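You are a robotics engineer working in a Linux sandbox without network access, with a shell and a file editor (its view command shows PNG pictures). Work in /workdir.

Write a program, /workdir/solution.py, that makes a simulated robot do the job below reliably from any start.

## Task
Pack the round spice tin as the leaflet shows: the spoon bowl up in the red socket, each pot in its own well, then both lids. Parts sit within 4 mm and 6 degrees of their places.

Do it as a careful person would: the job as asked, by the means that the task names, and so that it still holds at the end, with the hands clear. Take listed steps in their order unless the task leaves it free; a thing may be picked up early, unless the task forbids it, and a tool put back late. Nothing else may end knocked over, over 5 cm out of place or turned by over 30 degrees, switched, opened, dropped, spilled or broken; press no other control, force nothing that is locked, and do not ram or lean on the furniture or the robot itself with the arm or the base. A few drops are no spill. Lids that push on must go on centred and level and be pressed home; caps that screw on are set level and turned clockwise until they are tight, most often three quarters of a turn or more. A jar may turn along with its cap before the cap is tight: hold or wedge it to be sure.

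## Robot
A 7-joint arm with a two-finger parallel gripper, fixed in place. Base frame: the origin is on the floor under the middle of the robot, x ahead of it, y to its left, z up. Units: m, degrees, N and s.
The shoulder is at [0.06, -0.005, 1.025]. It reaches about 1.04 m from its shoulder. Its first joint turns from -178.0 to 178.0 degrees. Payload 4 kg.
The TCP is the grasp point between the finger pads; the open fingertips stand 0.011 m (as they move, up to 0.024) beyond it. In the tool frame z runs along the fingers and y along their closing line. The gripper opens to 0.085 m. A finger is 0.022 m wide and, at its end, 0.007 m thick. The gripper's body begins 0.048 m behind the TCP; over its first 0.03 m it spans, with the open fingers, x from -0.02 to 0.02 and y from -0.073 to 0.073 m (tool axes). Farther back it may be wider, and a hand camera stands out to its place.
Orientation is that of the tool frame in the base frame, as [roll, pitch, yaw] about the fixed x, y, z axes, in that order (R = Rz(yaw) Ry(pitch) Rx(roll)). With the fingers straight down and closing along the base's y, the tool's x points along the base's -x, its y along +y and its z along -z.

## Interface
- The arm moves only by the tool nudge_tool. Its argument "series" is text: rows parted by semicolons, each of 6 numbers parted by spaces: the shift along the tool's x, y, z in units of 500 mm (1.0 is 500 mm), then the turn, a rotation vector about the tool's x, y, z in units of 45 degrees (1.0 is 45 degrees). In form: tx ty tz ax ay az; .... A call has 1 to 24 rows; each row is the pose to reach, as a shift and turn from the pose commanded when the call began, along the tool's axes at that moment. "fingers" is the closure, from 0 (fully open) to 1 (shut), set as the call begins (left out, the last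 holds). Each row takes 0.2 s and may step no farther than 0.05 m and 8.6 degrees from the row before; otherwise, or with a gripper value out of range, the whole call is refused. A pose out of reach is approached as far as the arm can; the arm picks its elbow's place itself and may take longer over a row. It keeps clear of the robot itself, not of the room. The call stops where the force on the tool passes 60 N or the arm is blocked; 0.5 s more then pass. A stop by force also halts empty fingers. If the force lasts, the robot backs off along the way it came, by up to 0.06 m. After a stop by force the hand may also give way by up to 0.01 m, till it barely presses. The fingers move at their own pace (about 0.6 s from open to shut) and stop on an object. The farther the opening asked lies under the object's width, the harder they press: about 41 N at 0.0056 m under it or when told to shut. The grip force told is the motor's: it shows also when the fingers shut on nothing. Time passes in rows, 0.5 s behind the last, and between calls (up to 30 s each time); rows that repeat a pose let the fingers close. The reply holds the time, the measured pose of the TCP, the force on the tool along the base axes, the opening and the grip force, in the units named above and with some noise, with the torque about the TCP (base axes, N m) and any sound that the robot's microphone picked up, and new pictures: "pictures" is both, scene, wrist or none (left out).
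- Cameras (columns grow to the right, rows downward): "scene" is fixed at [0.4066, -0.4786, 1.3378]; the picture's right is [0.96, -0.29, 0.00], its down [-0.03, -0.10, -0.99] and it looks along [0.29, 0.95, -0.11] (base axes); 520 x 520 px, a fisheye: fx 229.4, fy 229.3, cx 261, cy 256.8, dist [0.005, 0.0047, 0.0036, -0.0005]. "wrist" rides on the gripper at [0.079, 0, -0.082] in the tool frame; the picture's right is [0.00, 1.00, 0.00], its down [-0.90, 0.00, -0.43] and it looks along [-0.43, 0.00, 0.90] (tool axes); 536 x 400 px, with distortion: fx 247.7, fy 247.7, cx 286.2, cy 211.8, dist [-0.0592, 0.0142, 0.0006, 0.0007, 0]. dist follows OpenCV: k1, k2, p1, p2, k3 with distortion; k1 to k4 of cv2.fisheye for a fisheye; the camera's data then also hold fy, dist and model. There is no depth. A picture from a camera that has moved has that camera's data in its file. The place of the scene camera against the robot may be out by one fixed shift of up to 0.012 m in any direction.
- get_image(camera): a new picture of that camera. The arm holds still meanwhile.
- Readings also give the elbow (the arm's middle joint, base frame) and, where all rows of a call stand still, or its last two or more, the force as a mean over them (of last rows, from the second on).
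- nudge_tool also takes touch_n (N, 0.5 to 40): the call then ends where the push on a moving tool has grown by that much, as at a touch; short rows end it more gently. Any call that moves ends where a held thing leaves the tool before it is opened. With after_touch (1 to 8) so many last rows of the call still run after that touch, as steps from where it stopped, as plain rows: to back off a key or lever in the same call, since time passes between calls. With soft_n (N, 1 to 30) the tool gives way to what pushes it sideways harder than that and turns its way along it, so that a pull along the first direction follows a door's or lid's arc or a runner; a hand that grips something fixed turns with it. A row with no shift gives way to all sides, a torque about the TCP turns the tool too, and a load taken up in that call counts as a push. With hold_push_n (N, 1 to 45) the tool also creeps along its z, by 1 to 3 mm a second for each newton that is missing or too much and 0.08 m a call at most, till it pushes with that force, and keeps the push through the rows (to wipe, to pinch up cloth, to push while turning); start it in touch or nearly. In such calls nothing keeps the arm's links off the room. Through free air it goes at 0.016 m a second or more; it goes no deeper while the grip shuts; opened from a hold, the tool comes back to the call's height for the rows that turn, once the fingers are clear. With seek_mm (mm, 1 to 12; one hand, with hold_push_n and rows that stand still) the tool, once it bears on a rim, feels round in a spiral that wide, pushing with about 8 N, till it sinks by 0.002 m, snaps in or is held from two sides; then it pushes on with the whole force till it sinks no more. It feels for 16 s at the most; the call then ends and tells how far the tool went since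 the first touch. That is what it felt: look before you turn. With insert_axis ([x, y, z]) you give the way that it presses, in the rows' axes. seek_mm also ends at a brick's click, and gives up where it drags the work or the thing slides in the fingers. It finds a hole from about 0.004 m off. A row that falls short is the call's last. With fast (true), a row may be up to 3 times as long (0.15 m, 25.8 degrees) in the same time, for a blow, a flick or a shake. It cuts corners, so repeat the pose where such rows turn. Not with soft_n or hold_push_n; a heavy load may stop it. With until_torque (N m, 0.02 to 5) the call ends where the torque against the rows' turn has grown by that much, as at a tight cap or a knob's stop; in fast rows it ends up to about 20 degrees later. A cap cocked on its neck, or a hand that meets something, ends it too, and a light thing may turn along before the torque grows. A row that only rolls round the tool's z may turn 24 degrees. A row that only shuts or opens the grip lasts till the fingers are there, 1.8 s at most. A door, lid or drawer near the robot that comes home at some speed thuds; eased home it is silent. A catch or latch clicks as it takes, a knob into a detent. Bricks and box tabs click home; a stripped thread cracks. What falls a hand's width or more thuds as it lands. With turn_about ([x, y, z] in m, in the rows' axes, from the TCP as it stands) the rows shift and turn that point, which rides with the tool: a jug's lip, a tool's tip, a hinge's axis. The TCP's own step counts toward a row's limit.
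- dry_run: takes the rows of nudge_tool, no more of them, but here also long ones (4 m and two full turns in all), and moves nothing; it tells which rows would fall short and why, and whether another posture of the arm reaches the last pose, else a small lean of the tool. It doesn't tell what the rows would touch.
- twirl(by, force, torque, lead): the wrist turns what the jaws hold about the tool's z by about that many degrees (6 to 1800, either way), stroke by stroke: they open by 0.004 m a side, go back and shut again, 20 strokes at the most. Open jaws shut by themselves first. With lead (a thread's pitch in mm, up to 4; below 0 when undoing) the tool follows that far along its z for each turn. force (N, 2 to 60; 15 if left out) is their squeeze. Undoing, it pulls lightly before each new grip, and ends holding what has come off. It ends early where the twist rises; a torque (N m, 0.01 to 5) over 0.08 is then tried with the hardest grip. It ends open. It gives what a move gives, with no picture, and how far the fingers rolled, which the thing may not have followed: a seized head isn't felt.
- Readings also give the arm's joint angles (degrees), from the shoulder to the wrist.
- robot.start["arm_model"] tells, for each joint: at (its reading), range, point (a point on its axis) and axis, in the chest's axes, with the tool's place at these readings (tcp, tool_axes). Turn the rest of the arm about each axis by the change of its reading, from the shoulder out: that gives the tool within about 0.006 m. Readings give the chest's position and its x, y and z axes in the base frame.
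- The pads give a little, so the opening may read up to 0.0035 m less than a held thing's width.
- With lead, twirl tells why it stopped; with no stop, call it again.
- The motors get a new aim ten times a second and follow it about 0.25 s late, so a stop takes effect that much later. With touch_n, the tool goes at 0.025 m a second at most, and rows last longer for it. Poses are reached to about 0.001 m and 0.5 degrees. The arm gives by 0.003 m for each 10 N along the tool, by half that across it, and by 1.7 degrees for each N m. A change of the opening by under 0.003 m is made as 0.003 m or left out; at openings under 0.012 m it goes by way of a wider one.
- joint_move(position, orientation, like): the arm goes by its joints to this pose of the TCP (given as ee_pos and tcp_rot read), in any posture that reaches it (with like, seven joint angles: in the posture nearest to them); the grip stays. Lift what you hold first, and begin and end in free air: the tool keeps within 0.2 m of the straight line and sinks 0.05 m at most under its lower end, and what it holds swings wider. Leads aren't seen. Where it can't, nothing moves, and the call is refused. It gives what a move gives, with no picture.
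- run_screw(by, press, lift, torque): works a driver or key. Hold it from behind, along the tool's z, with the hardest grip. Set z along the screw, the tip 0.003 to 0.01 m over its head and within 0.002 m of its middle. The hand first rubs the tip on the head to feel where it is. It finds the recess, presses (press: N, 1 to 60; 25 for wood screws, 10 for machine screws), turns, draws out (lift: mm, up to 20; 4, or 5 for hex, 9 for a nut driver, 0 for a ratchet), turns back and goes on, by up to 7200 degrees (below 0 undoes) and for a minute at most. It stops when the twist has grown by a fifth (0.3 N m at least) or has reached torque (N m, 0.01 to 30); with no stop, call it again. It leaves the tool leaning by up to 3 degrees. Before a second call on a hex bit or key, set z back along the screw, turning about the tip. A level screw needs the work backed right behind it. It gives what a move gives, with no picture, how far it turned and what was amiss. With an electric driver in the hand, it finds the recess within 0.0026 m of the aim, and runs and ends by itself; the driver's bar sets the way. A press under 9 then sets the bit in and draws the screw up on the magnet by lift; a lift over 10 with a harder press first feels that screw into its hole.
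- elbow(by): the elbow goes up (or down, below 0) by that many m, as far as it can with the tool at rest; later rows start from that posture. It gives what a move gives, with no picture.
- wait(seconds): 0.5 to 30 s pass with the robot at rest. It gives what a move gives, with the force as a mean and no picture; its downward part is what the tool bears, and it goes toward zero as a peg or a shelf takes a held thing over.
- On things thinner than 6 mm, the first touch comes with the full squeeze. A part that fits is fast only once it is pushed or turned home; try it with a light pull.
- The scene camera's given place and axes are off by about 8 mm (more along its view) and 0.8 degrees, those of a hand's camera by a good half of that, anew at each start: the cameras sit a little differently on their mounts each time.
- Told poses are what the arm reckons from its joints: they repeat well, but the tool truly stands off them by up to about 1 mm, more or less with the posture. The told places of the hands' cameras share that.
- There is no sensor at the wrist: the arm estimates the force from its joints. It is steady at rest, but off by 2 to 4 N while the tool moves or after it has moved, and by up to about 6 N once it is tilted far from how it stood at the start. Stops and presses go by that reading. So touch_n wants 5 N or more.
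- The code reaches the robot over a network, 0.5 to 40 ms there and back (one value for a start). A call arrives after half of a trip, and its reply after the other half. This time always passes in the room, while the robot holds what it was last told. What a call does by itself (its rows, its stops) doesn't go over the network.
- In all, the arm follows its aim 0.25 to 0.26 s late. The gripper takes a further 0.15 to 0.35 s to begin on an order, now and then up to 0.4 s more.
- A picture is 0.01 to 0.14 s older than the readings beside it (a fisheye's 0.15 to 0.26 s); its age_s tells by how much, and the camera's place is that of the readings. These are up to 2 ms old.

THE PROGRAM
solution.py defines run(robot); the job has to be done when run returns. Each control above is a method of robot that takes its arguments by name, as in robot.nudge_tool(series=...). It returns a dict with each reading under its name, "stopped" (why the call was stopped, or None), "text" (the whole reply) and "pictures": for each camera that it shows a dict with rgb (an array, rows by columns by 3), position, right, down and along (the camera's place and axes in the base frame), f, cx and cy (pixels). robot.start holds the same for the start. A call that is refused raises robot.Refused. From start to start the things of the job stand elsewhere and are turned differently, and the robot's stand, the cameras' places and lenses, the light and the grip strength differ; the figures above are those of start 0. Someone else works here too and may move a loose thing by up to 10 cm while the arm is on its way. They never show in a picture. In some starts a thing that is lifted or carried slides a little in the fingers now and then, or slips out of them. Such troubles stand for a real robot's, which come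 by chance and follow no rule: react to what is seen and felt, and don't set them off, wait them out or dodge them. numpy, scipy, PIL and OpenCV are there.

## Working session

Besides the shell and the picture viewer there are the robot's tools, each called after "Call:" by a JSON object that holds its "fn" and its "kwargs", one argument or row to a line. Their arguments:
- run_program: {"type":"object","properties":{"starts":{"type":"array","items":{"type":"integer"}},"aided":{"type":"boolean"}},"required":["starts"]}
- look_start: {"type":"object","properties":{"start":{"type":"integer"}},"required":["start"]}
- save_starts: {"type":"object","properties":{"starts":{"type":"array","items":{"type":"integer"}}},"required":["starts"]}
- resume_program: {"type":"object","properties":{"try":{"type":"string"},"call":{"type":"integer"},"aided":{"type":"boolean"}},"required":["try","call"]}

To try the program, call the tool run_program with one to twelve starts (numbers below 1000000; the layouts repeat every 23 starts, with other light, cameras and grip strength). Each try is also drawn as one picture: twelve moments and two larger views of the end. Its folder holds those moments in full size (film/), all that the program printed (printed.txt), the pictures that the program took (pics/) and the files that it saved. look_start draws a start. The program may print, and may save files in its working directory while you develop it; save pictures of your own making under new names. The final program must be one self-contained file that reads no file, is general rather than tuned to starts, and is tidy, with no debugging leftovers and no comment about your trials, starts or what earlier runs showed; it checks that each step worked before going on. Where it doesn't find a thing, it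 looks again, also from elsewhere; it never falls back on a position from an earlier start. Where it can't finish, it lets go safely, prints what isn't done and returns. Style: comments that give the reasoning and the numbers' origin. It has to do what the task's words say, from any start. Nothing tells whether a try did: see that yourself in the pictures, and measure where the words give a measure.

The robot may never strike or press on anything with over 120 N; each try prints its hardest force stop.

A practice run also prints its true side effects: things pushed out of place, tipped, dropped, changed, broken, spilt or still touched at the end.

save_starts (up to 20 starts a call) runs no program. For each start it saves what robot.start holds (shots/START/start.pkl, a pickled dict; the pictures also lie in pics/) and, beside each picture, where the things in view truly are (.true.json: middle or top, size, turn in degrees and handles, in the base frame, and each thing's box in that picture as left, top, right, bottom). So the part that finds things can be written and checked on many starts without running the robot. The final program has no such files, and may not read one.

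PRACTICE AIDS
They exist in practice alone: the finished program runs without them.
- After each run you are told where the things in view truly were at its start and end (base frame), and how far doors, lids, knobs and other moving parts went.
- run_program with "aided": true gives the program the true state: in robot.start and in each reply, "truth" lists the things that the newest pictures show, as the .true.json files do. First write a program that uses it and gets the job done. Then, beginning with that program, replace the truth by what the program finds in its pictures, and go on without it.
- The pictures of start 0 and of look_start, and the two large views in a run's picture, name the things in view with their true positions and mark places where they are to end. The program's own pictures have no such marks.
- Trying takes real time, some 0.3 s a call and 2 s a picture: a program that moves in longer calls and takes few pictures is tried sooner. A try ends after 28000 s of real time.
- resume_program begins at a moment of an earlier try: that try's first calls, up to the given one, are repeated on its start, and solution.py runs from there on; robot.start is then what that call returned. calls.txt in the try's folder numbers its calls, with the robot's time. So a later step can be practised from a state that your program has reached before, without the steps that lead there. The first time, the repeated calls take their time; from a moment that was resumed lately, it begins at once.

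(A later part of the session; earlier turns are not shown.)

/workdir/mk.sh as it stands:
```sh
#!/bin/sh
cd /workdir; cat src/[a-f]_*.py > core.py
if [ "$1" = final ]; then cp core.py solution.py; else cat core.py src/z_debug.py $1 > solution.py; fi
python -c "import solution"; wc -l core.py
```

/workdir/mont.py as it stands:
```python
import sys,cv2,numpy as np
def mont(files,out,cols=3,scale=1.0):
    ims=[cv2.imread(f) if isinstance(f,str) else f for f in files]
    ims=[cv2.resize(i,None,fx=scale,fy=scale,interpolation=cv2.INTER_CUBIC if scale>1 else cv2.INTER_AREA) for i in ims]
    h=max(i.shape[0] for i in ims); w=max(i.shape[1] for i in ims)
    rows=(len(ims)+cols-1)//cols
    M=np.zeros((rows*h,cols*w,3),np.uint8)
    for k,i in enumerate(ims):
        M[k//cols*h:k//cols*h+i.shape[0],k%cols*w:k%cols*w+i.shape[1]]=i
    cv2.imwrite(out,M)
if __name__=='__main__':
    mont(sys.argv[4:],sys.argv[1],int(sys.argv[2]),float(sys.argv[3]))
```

```bash
cd /workdir && cat src/f_job.py src/z_debug.py x_spoon.py
```

```text
# ----------------------------------------------------------------------------------------- the job

# Looks over the table, 0.36 m above it, with the camera straight down; and from elsewhere.
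SURVEYS = [[Pose(np.array([x, y, z]), attitude(0, lean)) for y in ys] for x, z, lean, ys in (
    (0.52, 1.14, 24, (-0.15, 0.12, 0.42)), (0.54, 1.07, 22, (0.47, 0.26, 0.02, -0.24)))]


def aim(point, distance, side, lean, high=12):
    """The tool pose whose camera has the point that many degrees over its axis, clear of the fingers."""
    axes = attitude(side, lean)
    return Pose(point - axes @ (distance * turn('y', high - CAMERA_TILT) @ UP + CAMERA), axes)


class Job:
    def __init__(self, robot):
        self.arm, self.scene = Arm(robot), Scene()
        self.mount, self.white = upright((0, 0, 0)), None
        self.held = self.grip = None        # the thing in the hand, and the tool's pose in its frame
        self.prepared = False

    # ----------------------------------------------------------------------------------- travelling

    def load_points(self, tool):
        return (tool @ self.grip.inverse())(trace(KINDS[self.held].held, UP + unit(0))[0])

    def allowed(self, tool):
        """For poses on the way: within reach, and with hand and load off the leaflet."""
        points = tool(hand_points(self.arm.gap))
        if self.held:
            points = np.r_[points, self.load_points(tool)]
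        return reachable(tool) and (not self.scene.leaflet or self.scene.off_leaflet(points) > 0.015)

    def aloft(self, tool):
        return self.scene.aloft(tool, self.held, self.grip) if self.scene.tin else tool

    def lift(self):
        high = self.aloft(self.arm.tool)
        if high.at[2] > self.arm.tool.at[2] + 0.005:
            self.arm.move(high, step=0.02, allowed=reachable)

    def travel(self, tool, **options):
        """Straight up first, then across to over that pose. A hand that leans far swings round righted."""
        self.lift()
        for end in (self.arm.tool, tool):
            if abs(leaning(end)) > 47:
                self.arm.move(self.aloft(Pose(end.at, attitude(heading(end), 0))), allowed=self.allowed)
        self.arm.move(self.aloft(tool), allowed=self.allowed, **options)

    # -------------------------------------------------------------------------------------- looking

    def view(self):
        view = View(self.arm.reply, self.mount, self.white)
        self.white = view.white
        return view

    def look_from(self, tool):
        self.travel(tool, gap=None if self.held else OPEN, picture=True)
        return self.view()

    def look_down(self, point, side=0):
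        """From 0.24 m straight above the point; a held thing keeps the hand's lean."""
        side += azimuth(point)
        if not self.held:
            return self.look_from(aim(point, 0.24, side, CAMERA_TILT - 12))
        axes = turn('z', side - heading(self.arm.tool)) @ self.arm.tool.axes
        return self.without_load(self.look_from(Pose(point + 0.28 * UP - axes @ CAMERA - 0.03 * unit(side), axes)))

    def without_load(self, view):
        if self.held in (None, 'clear lid'):
            return view
        return view.variant(seen=~view.covered(self.load_points(view.tool)))

    def prepare(self):
        """Calibrates the camera and finds everything."""
        scene = self.scene
        self.arm.unfold(SURVEYS[0][1])
        # The mount shows only when the hand turns and leans, so it also circles the table's middle.
        circle = [aim(np.array([0.6, 0.12, scene.board]), 0.33, side, lean) for side, lean in
                  ((0, 30), (70, 30), (140, 0), (70, 0), (0, -5), (-70, 30), (-130, 0))]
        replies = []
        for tool in [SURVEYS[0][k] for k in (1, 0, 2)] + circle:
            self.look_from(tool)
            replies.append(self.arm.reply)
        self.mount, meetings = calibrate([View(reply, upright((0, 0, 0)), self.white) for reply in replies])
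        if meetings < 100:
            raise Trouble('the hand camera could not be calibrated')
        views = [View(reply, self.mount, self.white) for reply in replies[:3]]
        scene.find_leaflet(views)
        scene.find_tin(views, WORK_AREA)
        self.locate_tin()
        scene.board = scene.tin.at[2] - TIN_HEIGHT
        for name in ('spoon', 'red', 'clear lid', 'steel lid'):
            scene.find(views, name, WORK_AREA)
        self.prepared = True

    def locate_tin(self, first_side=0):
        """Measures the tin's place and turn from straight above it; gives that view."""
        scene = self.scene
        for attempt, side in enumerate((first_side, 0, 60, -60, 0, 90)):
            if scene.tin:
                was = scene.tin.at
                view = self.look_down(was - 0.07 * UP, side)
                if scene.find_tin([view], square(was, 0.13)):
                    if level(scene.tin.at - was) < 0.02 and scene.orient_tin(view):
                        return view
                    continue
            if not self.held:
                scene.find_tin([self.look_from(tool) for tool in SURVEYS[attempt % 2]], WORK_AREA)
        raise Trouble('the tin was not found')

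    def locate(self, name):
        """Finds a thing where it was, else near there, else anywhere; gives views of it from above."""
        scene, handled = self.scene, name in self.scene.homes
        for survey in SURVEYS + [None]:
            for _ in range(3):
                if name not in scene.poses:
                    break
                was = scene.poses.pop(name).at
                views = [self.look_down(was)]
                if handled:     # it may lie at any height and slope, which only slanting looks show
                    views += [self.look_from(aim(was, 0.2, azimuth(was) + side, -25, 8)) for side in (-135, 135)]
                if scene.find(views, name, square(was, 0.13)) and level(scene.poses[name].at - was) < 0.03:
                    return views
            if survey:
                scene.find([self.look_from(tool) for tool in survey], name, WORK_AREA)
        raise Trouble('it was not found')

    def follow_load(self, view):
        """Measures how the held thing sits in the fingers, in which it may have slid or turned."""
        kind, pose = KINDS[self.held], view.tool @ self.grip.inverse()
        if kind is SPOON:
            if self.arm.gap < kind.width / 2 and abs(self.grip.axes[1, 1]) > 0.7:     # it has turned onto its faces
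                pose = pose @ upright((0, 0, 0), -90)
            across = 0.001 * np.abs(view.tool.axes[:, 1] @ pose.axes)
            pose, score = fit([view.brass()], kind.held, pose, across + 0.002 * UP, (4, 4, 0),
                              blurs=(2, 1, 1, 1, 0, 0, 0, 0))
        else:
            # One picture shows depth and tilt less well than the grasp did, unless they have changed:
            # it can sink in the fingers, or swing about them, 10 mm up the knob.
            pose = pose @ upright((0, 0, 0), heading(view.tool) - bearing(pose.axes[:, 0]))
            still, score = fit([view], kind.held, pose, (0.001, 0.0005, 0), blurs=(1, 0, 0, 0, 0))
            slid, better = fit([view], kind.held, pose, (0.0007, 0.0007, 0.003), (2, 5, 0), kind.knob + 0.01)
            pose, score = (slid, better) if better > score + 0.05 else (still, score)
        if score > 0.28:
            self.grip = pose.inverse() @ view.tool
        return score > 0.28

    # --------------------------------------------------------------------------- picking and placing

    def pick(self, name):
        """Finds a thing and lifts it; gives the pose in which it was found."""
        scene = self.scene
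        views = self.locate(name)
        grip, gap = scene.plan_grasp(name)
        tool = scene.poses[name] @ grip
        self.travel(scene.aloft(tool, name, grip), gap=gap)
        # A last look with the fingertips just over it: it may have been moved meanwhile.
        over = 0.045 if scene.poses[name].tilt > FALLEN else 0.032
        self.arm.move(tool.shifted(over * UP), step=0.025, picture=True)
        if not scene.confirm(views + [self.view()], name):
            raise Trouble('it was not where it had been seen')
        pose = scene.poses[name]
        scene.homes.setdefault(name, pose)
        tool = pose @ grip
        self.arm.move(tool.shifted((over - 0.008) * UP))
        self.arm.feel(tool, 10)
        if np.linalg.norm(self.arm.tool.at - tool.at) > 0.005:
            raise Trouble('the fingers met something on the way down')
        self.arm.grip(KINDS[name].width)
        held = self.arm.tool.inverse() @ scene.poses.pop(name)
        self.held, self.grip = name, Pose(held.at * (1, 0, 1), held.axes).inverse()     # the pads centre it
        self.lift()
        return pose

    def line_up(self, name):
        """Brings the held thing over its place, with both seen in one picture; gives the tool's goal."""
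        scene = self.scene
        for _ in range(4):
            tool, cost = scene.plan_placing(name, self.grip, scene.goal(name))
            if cost == np.inf:
                raise Trouble('there is no room or reach for the hand')
            short = 0.06 if name == 'steel lid' else 0       # it hides the tin, so look from short of it
            view = self.look_from(tool.shifted(-short * unit(heading(tool))))
            self.follow_load(view)
            if not scene.follow_tin(self.without_load(view), 0 if short else 0.001):
                self.locate_tin()
                continue
            tool, cost = scene.plan_placing(name, self.grip, scene.goal(name), [heading(tool)])
            if cost < np.inf:
                return tool
        raise Trouble('it could not be lined up')

    def place(self, name):
        scene, kind = self.scene, KINDS[name]

        def before_entry(tool, clear):
            return tool.at_height((scene.goal(name) @ self.grip).at[2] + kind.entry + clear)

        # If it catches on an edge it is lifted, lined up afresh, and tried a little to the side.
        for aside in ((0, 0), (0, 0), (0.0015, 0), (-0.0015, 0), (0, 0.0015), (0, -0.0015)):
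            tool = self.line_up(name)
            self.arm.move(self.aloft(tool), allowed=reachable)
            self.arm.feel(before_entry(tool, 0.007), 10)
            if self.arm.tool.at[2] > before_entry(tool, 0.015).at[2]:
                continue
            if kind is SPOON:       # its tip swings easily, and shows best just over the socket
                self.arm.move(self.arm.tool, picture=True)
                view = self.view()
                if not (self.follow_load(view) and scene.follow_tin(view)):
                    continue
                tool, cost = scene.plan_placing(name, self.grip, scene.goal(name))
                if cost == np.inf:
                    continue
            tool = tool.shifted(np.r_[aside, 0])
            self.arm.move(before_entry(tool, 0.005), step=0.01)
            self.arm.feel(tool if kind is SPOON else tool.shifted(-0.006 * UP))
            if self.arm.tool.at[2] < tool.at[2] + kind.slack:
                if kind is STEEL_LID:
                    self.arm.press()
                return self.let_go()
        raise Trouble('it would not go in')

    def let_go(self, spare=RELEASE):
        name = self.held
        self.scene.poses[name] = upright((self.arm.tool @ self.grip.inverse()).at)
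        self.held = self.grip = None
        self.arm.fingers(KINDS[name].width + spare)
        self.lift()

    def put_down(self):
        """Sets the held thing down where it or one like it stood at first; failing that, right below."""
        scene, kind = self.scene, KINDS[self.held]
        tool, cost = cheapest(scene.plan_placing(self.held, self.grip, home, least=0.005)
                              for name, home in scene.homes.items() if KINDS[name] is kind)
        if cost < np.inf:
            self.travel(tool)
        else:
            tool = self.arm.tool
        self.arm.feel(tool.at_height(scene.board))
        self.let_go(2 * RELEASE)

    # ------------------------------------------------------------------------------ setting to rights

    def stand_pot(self):
        """Stands up a pot that was taken lying.

        It tips over only past 48 degrees, so it may be let go up to 30 short of upright, which
        keeps the hand's lean moderate.
        """
        lean = leaning(self.grip)
        short = np.sign(lean) * np.clip(abs(lean) - 50, 0, 30)
        self.grip = Pose(np.zeros(3), spin(-short * self.grip.axes[:, 1])) @ self.grip
        self.put_down()

    def swing_spoon(self):
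        """Brings a spoon that was taken lying into line with the fingers.

        Held by its bowl's edges it swivels, so its tip is hooked 10 mm deep behind the tin's wall while
        the hand turns about the bowl. With less than the whole handle as a lever the tin would slide.
        """
        scene, lean, bowl = self.scene, leaning(self.grip), self.grip.inverse().at
        self.locate_tin()

        def hand(side, lean, back, off_wall):
            """With the spoon's tip swung back by that angle, and that far from the wall."""
            axes, tip = attitude(side, lean), scene.tin.at + (off_wall - 0.0928) * sign * unit(side) - 0.01 * UP
            slope = np.sin(np.radians(back)) * sign * unit(side) + np.cos(np.radians(back)) * UP
            return Pose(tip + SPOON.foot * slope - axes @ bowl, axes)

        sign, back = np.sign(lean), max(abs(lean) - 60, 15)
        ways = [[hand(side, lean - sign * back, back, 0.008)]
                + [hand(side, sign * still, 15, 0.002) for still in np.linspace(abs(lean) - back, -15, 6)]
                for side in range(0, 360, 15)]
        ways = [way for way in ways if all(map(self.allowed, way + [self.aloft(way[0])]))]
        if not ways:
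            raise Trouble('there is no room or reach for the hand')
        way = min(ways, key=lambda way: abs(twist(way[0])))
        self.travel(way[0])
        for tool in way:
            self.arm.move(tool, step=0.01)
        self.grip = Pose(-attitude(0, 0) @ bowl, attitude(0, 0))
        if not self.follow_load(self.look_from(self.arm.tool.shifted(0.03 * sign * unit(heading(way[0]))))):
            raise Trouble('it did not swing round in the fingers')

    def settle_spoon(self):
        """Whether the spoon stands in the socket. It can lean there by 9 degrees, and is then set upright."""
        scene = self.scene
        for tries_left in (3, 2, 1, 0):
            self.locate_tin()
            tool, cost = cheapest(scene.plan_placing('spoon', grip_pose(SPOON, 0, lean), scene.goal('spoon'))
                                  for lean in (-10, -5, 0))
            grip = scene.goal('spoon').inverse() @ tool
            view = self.look_from(tool)
            if not scene.follow_tin(view):
                continue
            goal = scene.goal('spoon')
            inward, centred = goal.axes[:, 0], goal.shifted(SPOON_PLAY * goal.axes[:, 0])
            pose, score = best_of(fit([view.brass()], SPOON.outline, centred @ upright((0, 0, 0), yaw),
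                                      (0.0012, 0.0012, 0), (4, 4, 10), -0.022) for yaw in (0, 45, 90, -45))
            if score < 0.33:
                return False
            # The socket's mouth lets the bowl stand 2 mm off; each degree of lean adds 0.4 mm.
            if level(pose.at - centred.at) < 0.0037:
                return True
            if tries_left and cost < np.inf:
                # Led inward and back out by its bowl, its handle is wiped upright on the socket's sides.
                off = (pose.at - goal.at) @ inward
                tool = (goal @ grip).shifted(max(off, 0) * inward)
                self.travel(tool, gap=SPOON.width + RELEASE)
                self.arm.move(tool.shifted(0.02 * UP), step=0.025)
                self.arm.feel(tool, 10)
                self.arm.grip(SPOON.width)
                for bowl in (2 * SPOON_PLAY, 0):
                    self.arm.move(tool.shifted((bowl - off) * inward + 0.0015 * UP), step=0.002)
                self.arm.fingers(SPOON.width + RELEASE)
        raise Trouble('it leans in the socket')

    def recover(self):
        """Leaves the hand empty and high."""
        if self.held and self.arm.holding:
            return self.put_down()
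        if self.held:       # it fell, so the search begins under the hand
            self.scene.poses[self.held] = upright(self.arm.tool.at).at_height(self.scene.homes[self.held].at[2])
        self.held = self.grip = None
        if self.arm.reply['finger_force'] > 1:
            self.arm.fingers(max(self.arm.gap, SPOON.width) + RELEASE)
        self.lift()

    # ---------------------------------------------------------------------------------------- steps

    def check(self, name):
        """Looks over a placed lid or all placed pots. What isn't seated, seen from two sides, is to be done again."""
        scene = self.scene
        doubts = [pot for pot in scene.packed if pot in WELLS] if name in WELLS else [name]
        for side in (0, 70):
            view = self.locate_tin(side) if name in WELLS else self.look_down(scene.tin.at - 0.07 * UP, side)
            if name == 'clear lid':
                scene.follow_tin(view)
            doubts = [thing for thing in doubts if not scene.seated(view, thing)]
            if not doubts:
                return
        self.reopen(doubts)

    def reopen(self, names):
        for name in names:
            self.scene.packed.remove(name)
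            self.scene.poses[name] = self.scene.goal(name)
        raise Trouble('not in place: ' + ', '.join(names))

    def pack(self, name):
        """One attempt at a step; for a pot that has fallen over, it ends with standing it up."""
        scene = self.scene
        if name == 'spoon' and name in scene.homes and self.settle_spoon():
            return scene.packed.append(name)
        if name == 'clear lid' and name not in scene.homes and not self.settle_spoon():      # before it is covered
            self.reopen(['spoon'])
        fallen = self.pick(name).tilt > FALLEN
        if fallen:
            if name != 'spoon':
                return self.stand_pot()
            self.swing_spoon()
        self.place(name)
        if name == 'spoon' and not self.settle_spoon():
            raise Trouble('it is not in the socket')
        scene.packed.append(name)
        if name != 'spoon':
            self.check(name)

    def open_steps(self):
        return [name for name in STEPS if name not in self.scene.packed]


def run(robot):
    job, attempts = Job(robot), Counter()

    def attempt(label, action, *arguments):
        try:
            action(*arguments)
        except (Trouble, robot.Refused) as trouble:
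            print('%s: %s' % (label, trouble))
            return False
        return True

    while job.open_steps():
        step = job.open_steps()[0] if job.prepared else 'first look'
        attempts[step] += 1
        if attempts[step] > 8:
            break
        if not (attempt(step, job.pack, step) if job.prepared else attempt(step, job.prepare)):
            any(attempt('letting go', job.recover) for _ in range(3))
    attempt('withdrawing', job.travel, SURVEYS[0][1])
    print('Not done: %s.' % ', '.join(job.open_steps()) if job.open_steps() else 'The tin is packed and closed.')


# ---- development wrapper (not part of the final program)
import pickle as _pk, traceback as _tb, time as _time
_TN = {'spoon': 'brass spice spoon', 'clear lid': 'clear inner lid', 'steel lid': 'steel tin lid', 'tin': 'round spice tin', **{c: c + ' spice pot' for c in WELLS}}
_LOG, _T, _F = [], {}, []
class _Rob:
    def __init__(s, r): s.r = r; s.start = r.start; s.Refused = r.Refused
    def __getattr__(s, k):
        def f(**kw):
            rep = getattr(s.r, k)(**kw)
            import inspect
            where = '>'.join(fr.function for fr in inspect.stack(0)[1:12][::-1] if fr.function not in ('w', 'run', '_run', 'send', '<listcomp>', '<module>', '_run_code', '_run_module_as_main', 'travel', 'look_from', 'pack', 'attempt', '<genexpr>'))
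            keep = dict(rep)
            if rep.get('pictures'): keep['pictures'] = {c: {**p, 'rgb': cv2.imencode('.png', np.asarray(p['rgb'], np.uint8), [16, 1])[1]} for c, p in rep['pictures'].items()}
            _LOG.append((k, kw, keep, where))
            _T.update({t['name']: t for t in rep.get('truth', [])})
            _F.append('%d %s t%.1f %s gap%.1f F%s %s %s %s' % (len(_LOG), where, rep.get('time_s', 0), rep.get('ee_pos'), 1000 * rep.get('finger_gap', 0), rep.get('force'), rep.get('stopped') or '', rep.get('sound', ''), 'PIC' if rep.get('pictures') else ''))
            return rep
        return f
def _err(name, pose, foot):
    t = _T.get(_TN[name])
    if not t or 'foot_top_z' not in t: return ''
    mid = pose((0, 0, t['size'][2] / 2 - foot))
    return '%s tilt %.0f/%d' % (np.round((mid - t['centre']) * 1000, 1), pose.tilt, t['tilt'])
def _watch(cls, fn, after):
    old = getattr(cls, fn)
    def w(self, *a, **k):
        r = old(self, *a, **k); _F.append('   %s %s' % (fn, after(self, r, *a))); return r
    setattr(cls, fn, w)
_watch(Scene, 'confirm', lambda s, r, v, n: '%s %s %s' % (n, r, _err(n, s.poses[n], KINDS[n].foot)))
_watch(Scene, 'find', lambda s, r, v, n, a: '%s %s %s' % (n, r, _err(n, s.poses[n], KINDS[n].foot) if n in s.poses else ''))
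_watch(Scene, 'follow_tin', lambda s, r, *a: '%s %s' % (r, _err('tin', s.tin, TIN_HEIGHT)))
_watch(Scene, 'orient_tin', lambda s, r, *a: '%s %s yaw %.1f/%s' % (r, _err('tin', s.tin, TIN_HEIGHT), wrap(bearing(s.tin.axes[:, 0]) + 90), _T.get(_TN['tin'], {}).get('yaw')))
_watch(Scene, 'plan_grasp', lambda s, r, n: '%s lean %.0f twist %.0f gap %.3f' % (n, leaning(r[0]), twist(s.poses[n] @ r[0]), r[1]))
_watch(Job, 'follow_load', lambda s, r, v: '%s %s %s' % (s.held, r, _err(s.held, v.tool @ s.grip.inverse(), KINDS[s.held].foot)))
_watch(Scene, 'seated', lambda s, r, v, n: '%s %s' % (n, r))
def _spoon(s):
    t = _T.get(_TN['spoon'])
    if not t: return ''
    q = s.scene.tin.inverse()(t['centre']) * 1000
    return 'x %.1f y %.1f tilt %d yaw %.0f' % (q[0] - 78, q[1], t['tilt'], wrap(t['yaw'] - bearing(s.scene.tin.axes[:, 0]) - 90))
_watch(Job, 'settle_spoon', lambda s, r: '%s %s' % (r, _spoon(s)))
_watch(Scene, 'find_fallen', lambda s, r, v, n, a: '%s %s' % (n, _err(n, r[n], KINDS[n].foot) if r else None))
_fit = fit
def fit(views, outline, pose, *a, **k):
    r = _fit(views, outline, pose, *a, **k)
    import sys
    who = sys._getframe(1).f_code.co_name
    if who in ('confirm', 'follow_tin', 'orient_tin', 'follow_load', 'seated', 'settle_spoon'):
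        _F.append('      fit %s %.2f %s %s' % (who, r[1], np.round((pose.inverse() @ r[0]).at * 1000, 1), np.round(rotvec((pose.inverse() @ r[0]).axes), 1)))
    return r
_print = print
def print(*a):
    _F.append('PRINT ' + ' '.join(map(str, a))); _print('[%d]' % len(_LOG), *a)
_run = run
def run(robot):
    try: _run(_Rob(robot))
    except Exception: print(_tb.format_exc()[-900:])
    finally:
        if getattr(robot, 'replay', False) is not True:
            _pk.dump(({k: v for k, v in robot.start.items() if k != 'pictures'}, _LOG), open('log.pkl', 'wb')); open('full.txt', 'w').write('\n'.join(_F) + '\n')
def _until(job, name, n=5):
    for k in range(n):
        try:
            job.pack(name)
            if name in job.scene.packed: return k + 1
        except Trouble as e:
            print(name, e)
            try: job.recover()
            except Trouble as e: print('recover', e); job.recover()
    return 0
def _run(robot):
    job = Job(robot); job.prepare(); sc = job.scene
    rng = np.random.default_rng(int(robot.start['ee_pos'][0] * 1e4))
    flip = 0
    old = Scene.confirm
    def conf(s, v, n):
        r = old(s, v, n)
        if n not in s.homes and flip: s.homes[n] = s.poses[n]; s.poses[n] = s.poses[n] @ upright((0, 0, 0), 45)
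        return r
    Scene.confirm = conf
    for k in range(5):
        n = _until(job, 'spoon', 4)
        print('RES', k, 'flip' * flip * (k == 0), 'attempts', n, _spoon(job), 'tin', _T[_TN['tin']]['centre'][:2])
        if not n or k == 4: break
        sc.packed.clear()
        tool = cheapest(sc.plan_placing('spoon', grip_pose(SPOON, 0, lean), sc.goal('spoon')) for lean in (-10, -5, 0))[0]
        job.travel(tool, gap=0.023); job.arm.feel(tool, 10); job.arm.fingers(0); job.arm.holding = False
        job.held, job.grip = 'spoon', sc.goal('spoon').inverse() @ job.arm.tool
        home = sc.homes['spoon'].shifted(np.r_[rng.normal(0, 0.002, 2), 0.018 + rng.uniform(0.005, 0.03)])
        t = Pose(home.at, attitude(rng.uniform(-30, 30), 0) @ job.grip.axes.T) @ job.grip
        job.travel(t); job.arm.move(t, allowed=reachable); job.arm.fingers(0.03); job.arm.fingers(0); job.recover()
        print('fell', _T[_TN['spoon']]['centre'], _T[_TN['spoon']]['tilt'])
```

```bash
cd /workdir && cat rl.py sm.py ed.py t15.py; ls runs | tail -20
```

```text
"""helpers on new-style logs"""
import pickle,glob,cv2,numpy as np
from core import *
from mont import mont
np.set_printoptions(precision=2,suppress=True,linewidth=200)
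TN = {'spoon': 'brass spice spoon', 'clear lid': 'clear inner lid', 'steel lid': 'steel tin lid', 'tin': 'round spice tin', **{c: c + ' spice pot' for c in WELLS}}
class Run:
    def __init__(s,name):
        s.dir=sorted(glob.glob('/workdir/runs/%s'%name) or glob.glob('/workdir/runs/%s*'%name))[0]; s.start,s.L=pickle.load(open(s.dir+'/log.pkl','rb')); s.pics=[i+1 for i,l in enumerate(s.L) if l[2].get('pictures')]; s._m=None
    def reply(s,n):
        r=dict(s.L[n-1][2]); r['pictures']={c:{**p,'rgb':cv2.imdecode(p['rgb'],1)} for c,p in r['pictures'].items()}; return r
    def where(s,n): return s.L[n-1][3]
    def calib(s):
        if s._m is None:
            import os
            f=s.dir+'/mount.pkl'
            if os.path.exists(f): a,b,s.white=pickle.load(open(f,'rb')); s._m=Pose(a,b)
            else:
                I=upright((0,0,0)); w=View(s.reply(s.pics[0]),I).white
                s._m=calibrate([View(s.reply(n),I,w) for n in s.pics[:10]])[0]; s.white=w; pickle.dump((s._m.at,s._m.axes,w),open(f,'wb'))
        return s._m
    def view(s,n): return View(s.reply(n),s.calib(),s.white)
    def truth(s,n):
        T={}
        for l in s.L[:n]: T.update({t['name']:t for t in l[2].get('truth',[])})
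        return T
    def tpose(s,n,name):
        t=s.truth(n)[TN[name]]; foot=TIN_HEIGHT if name=='tin' else KINDS[name].foot
        return upright(np.array(t['centre'])+(foot-t['size'][2]/2)*UP,t.get('yaw',0)+(-90 if name=='tin' else 90))
def draw(v,items=(),k=2,gain=True):
    im=v.image.astype(np.float32)
    if gain: im=255*np.clip(im/np.percentile(im,99),0,1)**0.8
    im=cv2.resize(im.astype(np.uint8),None,fx=k,fy=k,interpolation=cv2.INTER_CUBIC)
    for j,(ol,p) in enumerate(items):
        for u in v.project(p(trace(ol,p.inverse()(v.camera.at))[0])): cv2.circle(im,tuple(np.round((u+.5)*k-.5).astype(int).tolist()),1,[(255,0,255),(0,255,0),(0,255,255),(255,255,0)][j%4],-1)
    return im
def save(ims,out,cols=2):
    h=max(i.shape[0] for i in ims); w=max(i.shape[1] for i in ims); rows=-(-len(ims)//cols); M=np.zeros((rows*h,cols*w,3),np.uint8)
    for j,i in enumerate(ims): M[j//cols*h:j//cols*h+i.shape[0],j%cols*w:j%cols*w+i.shape[1]]=i
    cv2.imwrite(out,M[...,::-1])
def runs(*prefixes):
    for d in sorted(sum([glob.glob('/workdir/runs/%s*'%a) for a in prefixes],[])): yield d.split('/')[-1],Run(d.split('/')[-1])
import sys,re
from rl import *
for d in sorted(sum([glob.glob('/workdir/runs/%s*'%a) for a in sys.argv[1:]],[])):
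    name=d.split('/')[-1]; R=Run(name)
    N=len(R.L); out=name+' '
    if any('truth' in l[2] for l in R.L):
        for n in STEPS:
            last=max([i for i,l in enumerate(R.L) if any(t['name']==TN[n] for t in l[2].get('truth',[]))],default=None)
            if last is None: out+=' %s ?'%n[:3]; continue
            T=R.truth(last+1); t=T[TN[n]]; sc=Scene(); sc.tin=R.tpose(last+1,'tin'); g=sc.goal(n); p=R.tpose(last+1,n)
            out+=' %s %.1f/%.0f/%d'%(n[:3],1000*level(p.at-g.at),1000*(p.at-g.at)[2],t['tilt'])+('y%.0f'%wrap(bearing(p.axes[:,0])-bearing(g.axes[:,0])) if n=='spoon' else '')
    print(out)
    txt=open(d+'/full.txt').read(); o='    '
    for k in ('confirm','follow_tin','orient_tin','follow_load','seated','settle_spoon'):
        v=sorted(float(x) for x in re.findall(r'fit %s (\S+)'%k,txt)); o+=' %s %s'%(k,v[:3])
    print(o)
import glob
def _f(p,a):
    c=[f for f in sorted(glob.glob('/workdir/src/*.py')) if a in open(f).read()]
    if '/workdir/src/'+p in c: return '/workdir/src/'+p
    assert len(c)==1,(p,a,c); return c[0]
def sub(p,a,b):
    p=_f(p,a); s=open(p).read(); open(p,'w').write(s.replace(a,b))
def between(p,a,b,new):
    p=_f(p,a); s=open(p).read(); i=s.index(a); j=s.index(b,i) if b else len(s); open(p,'w').write(s[:i]+new+s[j:])
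import sys
from rl import *
R=Run(sys.argv[1]); a,b=int(sys.argv[2]),int(sys.argv[3]); name=sys.argv[4] if len(sys.argv)>4 else 'spoon'
for n in range(a,b+1):
    r=R.L[n-1][2]; t=[t for t in r.get('truth',[]) if t['name']==TN[name]]
    tool=tool_pose(r)
    print(n,R.where(n)[-28:],'gap %.1f f %.0f'%(r['finger_gap']*1000,r['finger_force']),'head %.0f lean %.0f'%(heading(tool),leaning(tool)),*([t[0]['centre'],t[0]['yaw'],t[0]['tilt'],'in tool',np.round(tool.inverse()(t[0]['centre'])*1000,1)] if t else []))
015_start1
015_start10
015_start13
015_start17
015_start2
015_start9
016_start13
016_start17
016_start2
016_start9
017_start13
017_start17
017_start2
017_start9
018_start13
018_start17
018_start2
018_start9
019_start10
019_start2
```

```bash
cd /workdir && ./mk.sh
```

```text
1313 core.py
```

Call:
{"fn": "run_program", "kwargs": {
  "starts": [18,19,20,21,2,13],
  "aided": true
}}

```text
start 18: the program ran to its end; ended at 382 s after 178 calls; force stops 0; side effects: none; picture: runs/020_start18/film.png
truly, at the start (base frame, m): round spice tin middle [0.618, 0.024, 0.832], turned -90.0 degrees; white spice pot middle [0.692, 0.179, 0.816], turned -90.0 degrees; yellow spice pot middle [0.78, -0.016, 0.807], turned 160.0 degrees; red spice pot middle [0.51, 0.202, 0.816], turned -93.0 degrees; green spice pot middle [0.56, -0.102, 0.816], turned -175.0 degrees; brown spice pot middle [0.688, 0.256, 0.816], turned -90.0 degrees; black spice pot middle [0.618, 0.174, 0.816], turned -90.0 degrees; orange spice pot middle [0.618, 0.251, 0.816], turned -90.0 degrees; clear inner lid middle [0.575, 0.459, 0.798], turned 127.0 degrees; steel tin lid middle [0.643, -0.352, 0.807], turned 4.0 degrees; long blue board middle [0.618, 0.044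, 0.784], turned -90.0 degrees; spoon rest middle [0.668, -0.128, 0.8], turned -90.0 degrees
truly, at the end (base frame, m): round spice tin middle [0.618, 0.024, 0.832], turned -90.0 degrees; steel tin lid middle [0.618, 0.024, 0.885], turned 35.0 degrees; long blue board middle [0.618, 0.044, 0.784], turned -90.0 degrees; spice leaflet middle [0.83, 0.24, 0.913], turned -90.0 degrees; spoon rest middle [0.668, -0.128, 0.8], turned -90.0 degrees
truly, parts that move: kettle switch turns from 0 (shut) to 14 (open) degrees: -0 at the start, -0 to -0 on the way, -0 at the end; dial turns from 0 (shut) to 355 (open) degrees: 0 at the start, 0 to 0 on the way, 0 at the end; kettle lid turns from 0 (shut) to 82 (open) degrees: -0 at the start, -0 to -0 on the way, -0 at the end
[96] green: it was not where it had been seen
[178] The tin is packed and closed.

start 19: the program ran to its end; ended at 397 s after 185 calls; force stops 0; side effects: none; picture: runs/020_start19/film.png
truly, at the start (base frame, m): round spice tin middle [0.618, 0.224, 0.832], turned -90.0 degrees; white spice pot middle [0.692, 0.379, 0.816], turned -90.0 degrees; yellow spice pot middle [0.563, 0.044, 0.816], turned 11.0 degrees; red spice pot middle [0.548, 0.456, 0.816], turned -90.0 degrees; green spice pot middle [0.544, 0.379, 0.816], turned -90.0 degrees; brown spice pot middle [0.688, 0.456, 0.816], turned -90.0 degrees; black spice pot middle [0.618, 0.374, 0.816], turned -90.0 degrees; orange spice pot middle [0.618, 0.451, 0.816], turned -90.0 degrees; brass spice spoon middle [0.668, 0.071, 0.822], turned -90.0 degrees; clear inner lid middle [0.583, 0.63, 0.798], turned -161.0 degrees; steel tin lid middle [0.576, -0.103, 0.807], turned -179.0 degrees; spoon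 rest middle [0.668, 0.072, 0.8], turned -90.0 degrees; long blue board middle [0.618, 0.244, 0.784], turned -90.0 degrees
truly, at the end (base frame, m): round spice tin middle [0.618, 0.224, 0.832], turned -90.0 degrees; steel tin lid middle [0.618, 0.224, 0.885], turned -154.0 degrees; spoon rest middle [0.668, 0.072, 0.8], turned -90.0 degrees; long blue board middle [0.618, 0.244, 0.784], turned -90.0 degrees
truly, parts that move: kettle switch turns from 0 (shut) to 14 (open) degrees: -0 at the start, -0 to -0 on the way, -0 at the end; kettle lid turns from 0 (shut) to 82 (open) degrees: -0 at the start, -0 to -0 on the way, -0 at the end; dial turns from 0 (shut) to 355 (open) degrees: 0 at the start, 0 to 0 on the way, 0 at the end
[78] brown: it was not where it had been seen
[132] black: it slipped out of the fingers
[185] The tin is packed and closed.

start 20: the program ran to its end; ended at 359 s after 168 calls; force stops 0; side effects: none; picture: runs/020_start20/film.png
truly, at the start (base frame, m): round spice tin middle [0.618, 0.024, 0.832], turned -90.0 degrees; white spice pot middle [0.692, 0.179, 0.816], turned -90.0 degrees; yellow spice pot middle [0.521, -0.139, 0.816], turned 1.0 degrees; red spice pot middle [0.548, 0.256, 0.816], turned -90.0 degrees; green spice pot middle [0.544, 0.179, 0.816], turned -90.0 degrees; brown spice pot middle [0.688, 0.256, 0.816], turned -90.0 degrees; black spice pot middle [0.618, 0.174, 0.816], turned -90.0 degrees; orange spice pot middle [0.618, 0.251, 0.816], turned -90.0 degrees; clear inner lid middle [0.618, 0.404, 0.798], turned -90.0 degrees; steel tin lid middle [0.574, -0.313, 0.807], turned 67.0 degrees; long blue board middle [0.618, 0.044, 0.784], turned -90.0 degrees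; spoon rest middle [0.668, -0.128, 0.8], turned -90.0 degrees
truly, at the end (base frame, m): round spice tin middle [0.618, 0.024, 0.832], turned -90.0 degrees; steel tin lid middle [0.617, 0.024, 0.885], turned 98.0 degrees; long blue board middle [0.618, 0.044, 0.784], turned -90.0 degrees; spice leaflet middle [0.83, 0.24, 0.913], turned -90.0 degrees; spoon rest middle [0.668, -0.128, 0.8], turned -90.0 degrees
truly, parts that move: kettle switch turns from 0 (shut) to 14 (open) degrees: -0 at the start, -0 to -0 on the way, -0 at the end; kettle lid turns from 0 (shut) to 82 (open) degrees: -0 at the start, -0 to -0 on the way, -0 at the end; dial turns from 0 (shut) to 355 (open) degrees: 0 at the start, 0 to 0 on the way, 0 at the end
[168] The tin is packed and closed.

start 21: the program ran to its end; ended at 389 s after 180 calls; force stops 0; side effects: none; picture: runs/020_start21/film.png
truly, at the start (base frame, m): round spice tin middle [0.668, 0.124, 0.832], turned -90.0 degrees; white spice pot middle [0.742, 0.279, 0.816], turned -90.0 degrees; yellow spice pot middle [0.587, -0.027, 0.816], turned -39.0 degrees; red spice pot middle [0.598, 0.356, 0.816], turned -90.0 degrees; green spice pot middle [0.594, 0.279, 0.816], turned -90.0 degrees; brown spice pot middle [0.738, 0.356, 0.816], turned -90.0 degrees; black spice pot middle [0.668, 0.274, 0.816], turned -90.0 degrees; orange spice pot middle [0.668, 0.351, 0.816], turned -90.0 degrees; brass spice spoon middle [0.718, -0.029, 0.822], turned -90.0 degrees; clear inner lid middle [0.668, 0.504, 0.798], turned -90.0 degrees; steel tin lid middle [0.66, -0.237, 0.807], turned -120.0 degrees
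truly, at the end (base frame, m): round spice tin middle [0.668, 0.124, 0.832], turned -90.0 degrees; steel tin lid middle [0.668, 0.124, 0.885], turned -85.0 degrees; long blue board middle [0.668, 0.144, 0.784], turned -90.0 degrees; spoon rest middle [0.718, -0.028, 0.8], turned -90.0 degrees
truly, parts that move: kettle switch turns from 0 (shut) to 14 (open) degrees: -0 at the start, -0 to -0 on the way, -0 at the end; kettle lid turns from 0 (shut) to 82 (open) degrees: -0 at the start, -0 to -0 on the way, -0 at the end; dial turns from 0 (shut) to 355 (open) degrees: 0 at the start, 0 to 0 on the way, 0 at the end
[37] red: it slipped out of the fingers
[180] The tin is packed and closed.

start 2: the program ran to its end; ended at 453 s after 197 calls; force stops 0; side effects: none; picture: runs/020_start2/film.png
truly, at the start (base frame, m): round spice tin middle [0.53, 0.195, 0.832], turned 86.0 degrees; white spice pot middle [0.642, 0.329, 0.816], turned -90.0 degrees; yellow spice pot middle [0.518, 0.022, 0.816], turned -90.0 degrees; red spice pot middle [0.498, 0.406, 0.816], turned -90.0 degrees; green spice pot middle [0.494, 0.329, 0.816], turned -90.0 degrees; brown spice pot middle [0.638, 0.406, 0.816], turned -90.0 degrees; black spice pot middle [0.568, 0.324, 0.816], turned -90.0 degrees; orange spice pot middle [0.568, 0.401, 0.816], turned -90.0 degrees; brass spice spoon middle [0.618, 0.021, 0.822], turned -90.0 degrees; clear inner lid middle [0.568, 0.554, 0.798], turned -90.0 degrees; steel tin lid middle [0.525, -0.15, 0.807], turned -157.0 degrees; long blue board middle [0.568, 0.194, 0.784], turned -90.0 degrees
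truly, at the end (base frame, m): round spice tin middle [0.53, 0.195, 0.832], turned 86.0 degrees; steel tin lid middle [0.529, 0.195, 0.885], turned -110.0 degrees; long blue board middle [0.568, 0.194, 0.784], turned -90.0 degrees; spoon rest middle [0.618, 0.022, 0.8], turned -90.0 degrees
truly, parts that move: dial turns from 0 (shut) to 355 (open) degrees: 0 at the start, 0 to 0 on the way, 0 at the end; kettle lid turns from 0 (shut) to 82 (open) degrees: -0 at the start, -0 to -0 on the way, -0 at the end
[71] white: it slipped out of the fingers
[127] orange: it slipped out of the fingers
[197] The tin is packed and closed.

start 13: the program ran to its end; ended at 405 s after 186 calls; force stops 0; side effects: none; picture: runs/020_start13/film.png
truly, at the start (base frame, m): round spice tin middle [0.568, 0.224, 0.832], turned -90.0 degrees; white spice pot middle [0.642, 0.379, 0.816], turned -90.0 degrees; yellow spice pot middle [0.673, 0.087, 0.816], turned 7.0 degrees; red spice pot middle [0.471, 0.454, 0.816], turned 60.0 degrees; green spice pot middle [0.47, 0.365, 0.816], turned -176.0 degrees; brown spice pot middle [0.638, 0.456, 0.816], turned -90.0 degrees; black spice pot middle [0.568, 0.374, 0.816], turned -90.0 degrees; orange spice pot middle [0.568, 0.451, 0.816], turned -90.0 degrees; brass spice spoon middle [0.618, 0.071, 0.822], turned -90.0 degrees; clear inner lid middle [0.568, 0.604, 0.798], turned -90.0 degrees; steel tin lid middle [0.529, -0.095, 0.807], turned 129.0 degrees
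truly, at the end (base frame, m): round spice tin middle [0.568, 0.224, 0.832], turned -90.0 degrees; steel tin lid middle [0.567, 0.224, 0.885], turned 170.0 degrees; spoon rest middle [0.618, 0.072, 0.8], turned -90.0 degrees; long blue board middle [0.568, 0.244, 0.784], turned -90.0 degrees
truly, parts that move: kettle lid turns from 0 (shut) to 82 (open) degrees: -0 at the start, -0 to -0 on the way, -0 at the end; dial turns from 0 (shut) to 355 (open) degrees: 0 at the start, 0 to 0 on the way, 0 at the end
[126] black: it slipped out of the fingers
[150] clear lid: it was not where it had been seen
[186] The tin is packed and closed.
```

```bash
cd /workdir && python sm.py 020; for s in 19:132:black 21:37:red 2:71:white 2:127:orange 13:126:black; do IFS=: read a n c <<< "$s"; echo == $s; python t15.py 020_start$a $((n-4)) $((n+5)) $c; done
```

```text
020_start13  spo 1.7/0/3y0 red 0.5/-0/0 yel 1.0/-0/0 whi 1.0/-0/0 bro 1.0/-0/0 gre 1.0/-0/0 ora 0.5/-0/0 bla 1.3/-0/0 cle 1.0/-0/0 ste 1.0/0/0
     confirm [0.43, 0.52, 0.62] follow_tin [0.61, 0.67, 0.69] orient_tin [0.48, 0.5, 0.5] follow_load [0.37, 0.37, 0.37] seated [0.36, 0.38, 0.4] settle_spoon []
020_start18  spo 1.1/0/5y-37 red 0.5/-0/0 yel 1.3/-0/0 whi 0.0/-0/0 bro 1.0/-0/0 gre 0.0/-0/0 ora 1.3/-0/0 bla 1.9/-0/0 cle 1.0/-0/0 ste 0.0/0/0
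     confirm [0.38, 0.41, 0.63] follow_tin [0.62, 0.65, 0.72] orient_tin [0.46, 0.47, 0.49] follow_load [0.35, 0.36, 0.39] seated [0.37, 0.38, 0.39] settle_spoon []
020_start19  spo 0.4/0/0y0 red 1.0/-0/0 yel 1.0/-0/0 whi 1.0/-0/0 bro 1.0/-0/0 gre 1.0/-0/0 ora 0.5/-0/0 bla 0.5/-0/0 cle 1.0/-0/0 ste 0.0/0/0
     confirm [0.35, 0.36, 0.58] follow_tin [0.63, 0.65, 0.66] orient_tin [0.47, 0.49, 0.5] follow_load [0.35, 0.36, 0.38] seated [0.39, 0.41, 0.42] settle_spoon []
020_start2  spo 0.6/0/0y0 red 0.4/-0/0 yel 0.3/-0/0 whi 1.4/-0/0 bro 0.9/-0/0 gre 0.3/-0/0 ora 1.5/-0/0 bla 1.2/-0/0 cle 1.4/-0/0 ste 1.0/0/0
     confirm [0.37, 0.57, 0.65] follow_tin [0.66, 0.7, 0.7] orient_tin [0.5, 0.51, 0.51] follow_load [0.33, 0.36, 0.37] seated [0.36, 0.37, 0.38] settle_spoon []
020_start20  spo 0.4/0/0y0 red 0.5/-0/0 yel 1.0/-0/0 whi 1.0/-0/0 bro 1.0/-0/0 gre 1.0/-0/0 ora 0.5/-0/0 bla 1.3/-0/0 cle 0.0/-0/0 ste 1.0/0/0
     confirm [0.41, 0.61, 0.62] follow_tin [0.6, 0.64, 0.67] orient_tin [0.45, 0.46, 0.47] follow_load [0.33, 0.36, 0.37] seated [0.37, 0.38, 0.38] settle_spoon []
020_start21  spo 0.4/0/1y0 red 1.3/-0/0 yel 0.5/-0/0 whi 0.0/-0/0 bro 1.0/-0/0 gre 1.0/-0/0 ora 0.5/-0/0 bla 1.3/-0/0 cle 1.0/-0/0 ste 0.0/0/0
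     confirm [0.43, 0.62, 0.63] follow_tin [0.64, 0.66, 0.68] orient_tin [0.47, 0.47, 0.48] follow_load [0.35, 0.36, 0.37] seated [0.36, 0.38, 0.38] settle_spoon []
== 19:132:black
128 pick>move gap 37.3 f 0 head 34 lean 0 [0.618, 0.374, 0.816] -90.0 0 in tool [ 1.3  1.  67.3]
129 pick>move gap 37.3 f 0 head 34 lean -0 [0.618, 0.374, 0.816] -90.0 0 in tool [ 1.9 -0.1 60. ]
130 pick>feel gap 37.3 f 0 head 34 lean -0 [0.618, 0.374, 0.816] -90.0 0 in tool [ 0.9  0.8 34.4]
131 pick>grip>fingers gap 14.8 f 32 head 34 lean 0 [0.618, 0.375, 0.817] -90.0 0 in tool [ 1.5 -0.3 34.1]
132 pick>lift>move gap 0.0 f 24 head 34 lean 0 [0.618, 0.375, 0.816] -90.0 0 in tool [  1.1   0.3 137. ]
133 recover>fingers gap 22.9 f 0 head 34 lean 0 [0.618, 0.375, 0.816] -90.0 0 in tool [  1.1   0.2 137.2]
134 pick>locate>look_down>move gap 85.1 f 0 head 34 lean 14 [0.618, 0.375, 0.816] -90.0 0 in tool [ 20.2   0.2 160.8]
135 pick>locate>move gap 85.1 f 0 head 259 lean -25 [0.618, 0.375, 0.816] -90.0 0 in tool [ 20.5  -0.4 117. ]
136 pick>locate>move gap 85.1 f 0 head 74 lean -26 [0.618, 0.375, 0.816] -90.0 0 in tool [114.1  67.8  73. ]
137 pick>locate>move gap 85.1 f 0 head 169 lean -25 [0.618, 0.375, 0.816] -90.0 0 in tool [ 20.7   0.2 117.5]
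== 21:37:red
33 pick>move gap 36.7 f 0 head 34 lean 0 [0.598, 0.356, 0.816] -90.0 0 in tool [ 0.  -0.3 68.5]
34 pick>move gap 36.7 f 0 head 34 lean 0 [0.598, 0.356, 0.816] -90.0 0 in tool [-0.9 -0.1 61.4]
35 pick>feel gap 36.7 f 0 head 34 lean 0 [0.598, 0.356, 0.816] -90.0 0 in tool [-0.6 -0.4 36.6]
36 pick>grip>fingers gap 14.9 f 43 head 34 lean 0 [0.598, 0.356, 0.817] -90.0 0 in tool [-0.6 -0.4 35.7]
37 pick>lift>move gap 0.0 f 34 head 34 lean 0 [0.599, 0.352, 0.816] -90.0 0 in tool [ -1.7   2.8 142.8]
38 recover>fingers gap 22.8 f 0 head 34 lean 0 [0.599, 0.352, 0.816] -90.0 0 in tool [ -1.5   3.  143.1]
39 pick>locate>look_down>move gap 85.2 f 0 head 34 lean 13 [0.599, 0.352, 0.816] -90.0 0 in tool [ 17.6   2.  160.9]
40 pick>locate>move gap 85.2 f 0 head 259 lean -25 [0.599, 0.352, 0.816] -90.0 0 in tool [ 24.7  -2.  117.1]
41 pick>locate>move gap 85.2 f 0 head 74 lean -25 [0.599, 0.352, 0.816] -90.0 0 in tool [88.5 48.4 86.6]
42 pick>locate>move gap 85.2 f 0 head 169 lean -25 [0.599, 0.352, 0.816] -90.0 0 in tool [ 20.7  -1.9 119.4]
== 2:71:white
67 pick>move gap 36.9 f 0 head 30 lean 0 [0.642, 0.329, 0.816] -90.0 0 in tool [-0.9  0.5 72.9]
68 pick>move gap 36.9 f 0 head 30 lean -0 [0.642, 0.329, 0.816] -90.0 0 in tool [-0.7  0.9 62.8]
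69 pick>feel gap 36.3 f 0 head 30 lean -0 [0.642, 0.329, 0.816] -90.0 0 in tool [-0.6  0.6 38.1]
70 pick>grip>fingers gap 14.9 f 30 head 30 lean 0 [0.642, 0.329, 0.817] -90.0 0 in tool [-1.   1.1 38.2]
71 pick>lift>move gap 0.0 f 24 head 30 lean 0 [0.643, 0.332, 0.816] -98.0 0 in tool [  0.8  -0.6 138.2]
72 recover>fingers gap 22.9 f 0 head 30 lean 0 [0.643, 0.332, 0.816] -98.0 0 in tool [  0.9  -0.4 138.2]
73 pick>locate>look_down>move gap 85.3 f 0 head 30 lean 13 [0.643, 0.332, 0.816] -98.0 0 in tool [ 20.5  -1.6 163.3]
74 pick>locate>move gap 85.3 f 0 head 255 lean -25 [0.643, 0.332, 0.816] -98.0 0 in tool [ 21.3   0.  121.3]
75 pick>locate>move gap 85.3 f 0 head 70 lean -25 [0.643, 0.332, 0.816] -98.0 0 in tool [116.4  65.5  76.7]
76 pick>locate>move gap 85.3 f 0 head 165 lean -25 [0.643, 0.332, 0.816] -98.0 0 in tool [ 22.2   2.1 119.8]
== 2:127:orange
123 pick>move gap 36.9 f 0 head 39 lean 0 [0.568, 0.401, 0.816] -90.0 0 in tool [-1.2  1.6 71.4]
124 pick>move gap 36.9 f 0 head 38 lean -0 [0.568, 0.401, 0.816] -90.0 0 in tool [-0.6  0.9 62.5]
125 pick>feel gap 36.9 f 0 head 39 lean 0 [0.568, 0.401, 0.816] -90.0 0 in tool [-1.1  0.6 38.5]
126 pick>grip>fingers gap 14.9 f 30 head 39 lean 0 [0.568, 0.401, 0.817] -90.0 0 in tool [-1.1  0.6 37.3]
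127 pick>lift>move gap 0.0 f 24 head 39 lean 0 [0.567, 0.401, 0.816] -79.0 0 in tool [ -1.5   0.6 146.5]
128 recover>fingers gap 22.9 f 0 head 39 lean 0 [0.567, 0.401, 0.816] -79.0 0 in tool [ -1.6   0.5 146.5]
129 pick>locate>look_down>move gap 85.3 f 0 head 39 lean 14 [0.567, 0.401, 0.816] -79.0 0 in tool [ 17.   -0.  162.3]
130 pick>locate>move gap 85.3 f 0 head 264 lean -25 [0.567, 0.401, 0.816] -79.0 0 in tool [ 23.   -0.3 119.3]
131 pick>locate>move gap 85.3 f 0 head 78 lean -25 [0.567, 0.401, 0.816] -79.0 0 in tool [94.9 50.6 84.8]
132 pick>locate>move gap 85.3 f 0 head 174 lean -25 [0.567, 0.401, 0.816] -79.0 0 in tool [ 23.8  -1.9 119.5]
== 13:126:black
122 pick>move gap 36.4 f 0 head 36 lean -0 [0.568, 0.374, 0.816] -90.0 0 in tool [-0.2  0.1 69.3]
123 pick>move gap 36.4 f 0 head 37 lean -0 [0.568, 0.374, 0.816] -90.0 0 in tool [ 0.   0.4 62. ]
124 pick>feel gap 36.4 f 0 head 37 lean -0 [0.568, 0.374, 0.816] -90.0 0 in tool [ 0.2 -0.8 36.6]
125 pick>grip>fingers gap 14.8 f 24 head 36 lean -0 [0.568, 0.374, 0.816] -90.0 0 in tool [ 0.  -0.8 36.8]
126 pick>lift>move gap 0.0 f 19 head 36 lean 0 [0.566, 0.376, 0.816] -86.0 0 in tool [ -0.6  -3.5 136.9]
127 recover>fingers gap 22.8 f 0 head 36 lean 0 [0.566, 0.376, 0.816] -86.0 0 in tool [ -0.5  -3.4 136.8]
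128 pick>locate>look_down>move gap 85.2 f 0 head 37 lean 13 [0.566, 0.376, 0.816] -86.0 0 in tool [ 18.7  -2.8 162.6]
129 pick>locate>move gap 85.2 f 0 head 262 lean -25 [0.566, 0.376, 0.816] -86.0 0 in tool [ 20.    4.  119.6]
130 pick>locate>move gap 85.2 f 0 head 76 lean -25 [0.566, 0.376, 0.816] -86.0 0 in tool [87.8 38.7 87.5]
131 pick>locate>move gap 85.2 f 0 head 172 lean -25 [0.566, 0.376, 0.816] -86.0 0 in tool [ 24.6   1.9 117.5]
```

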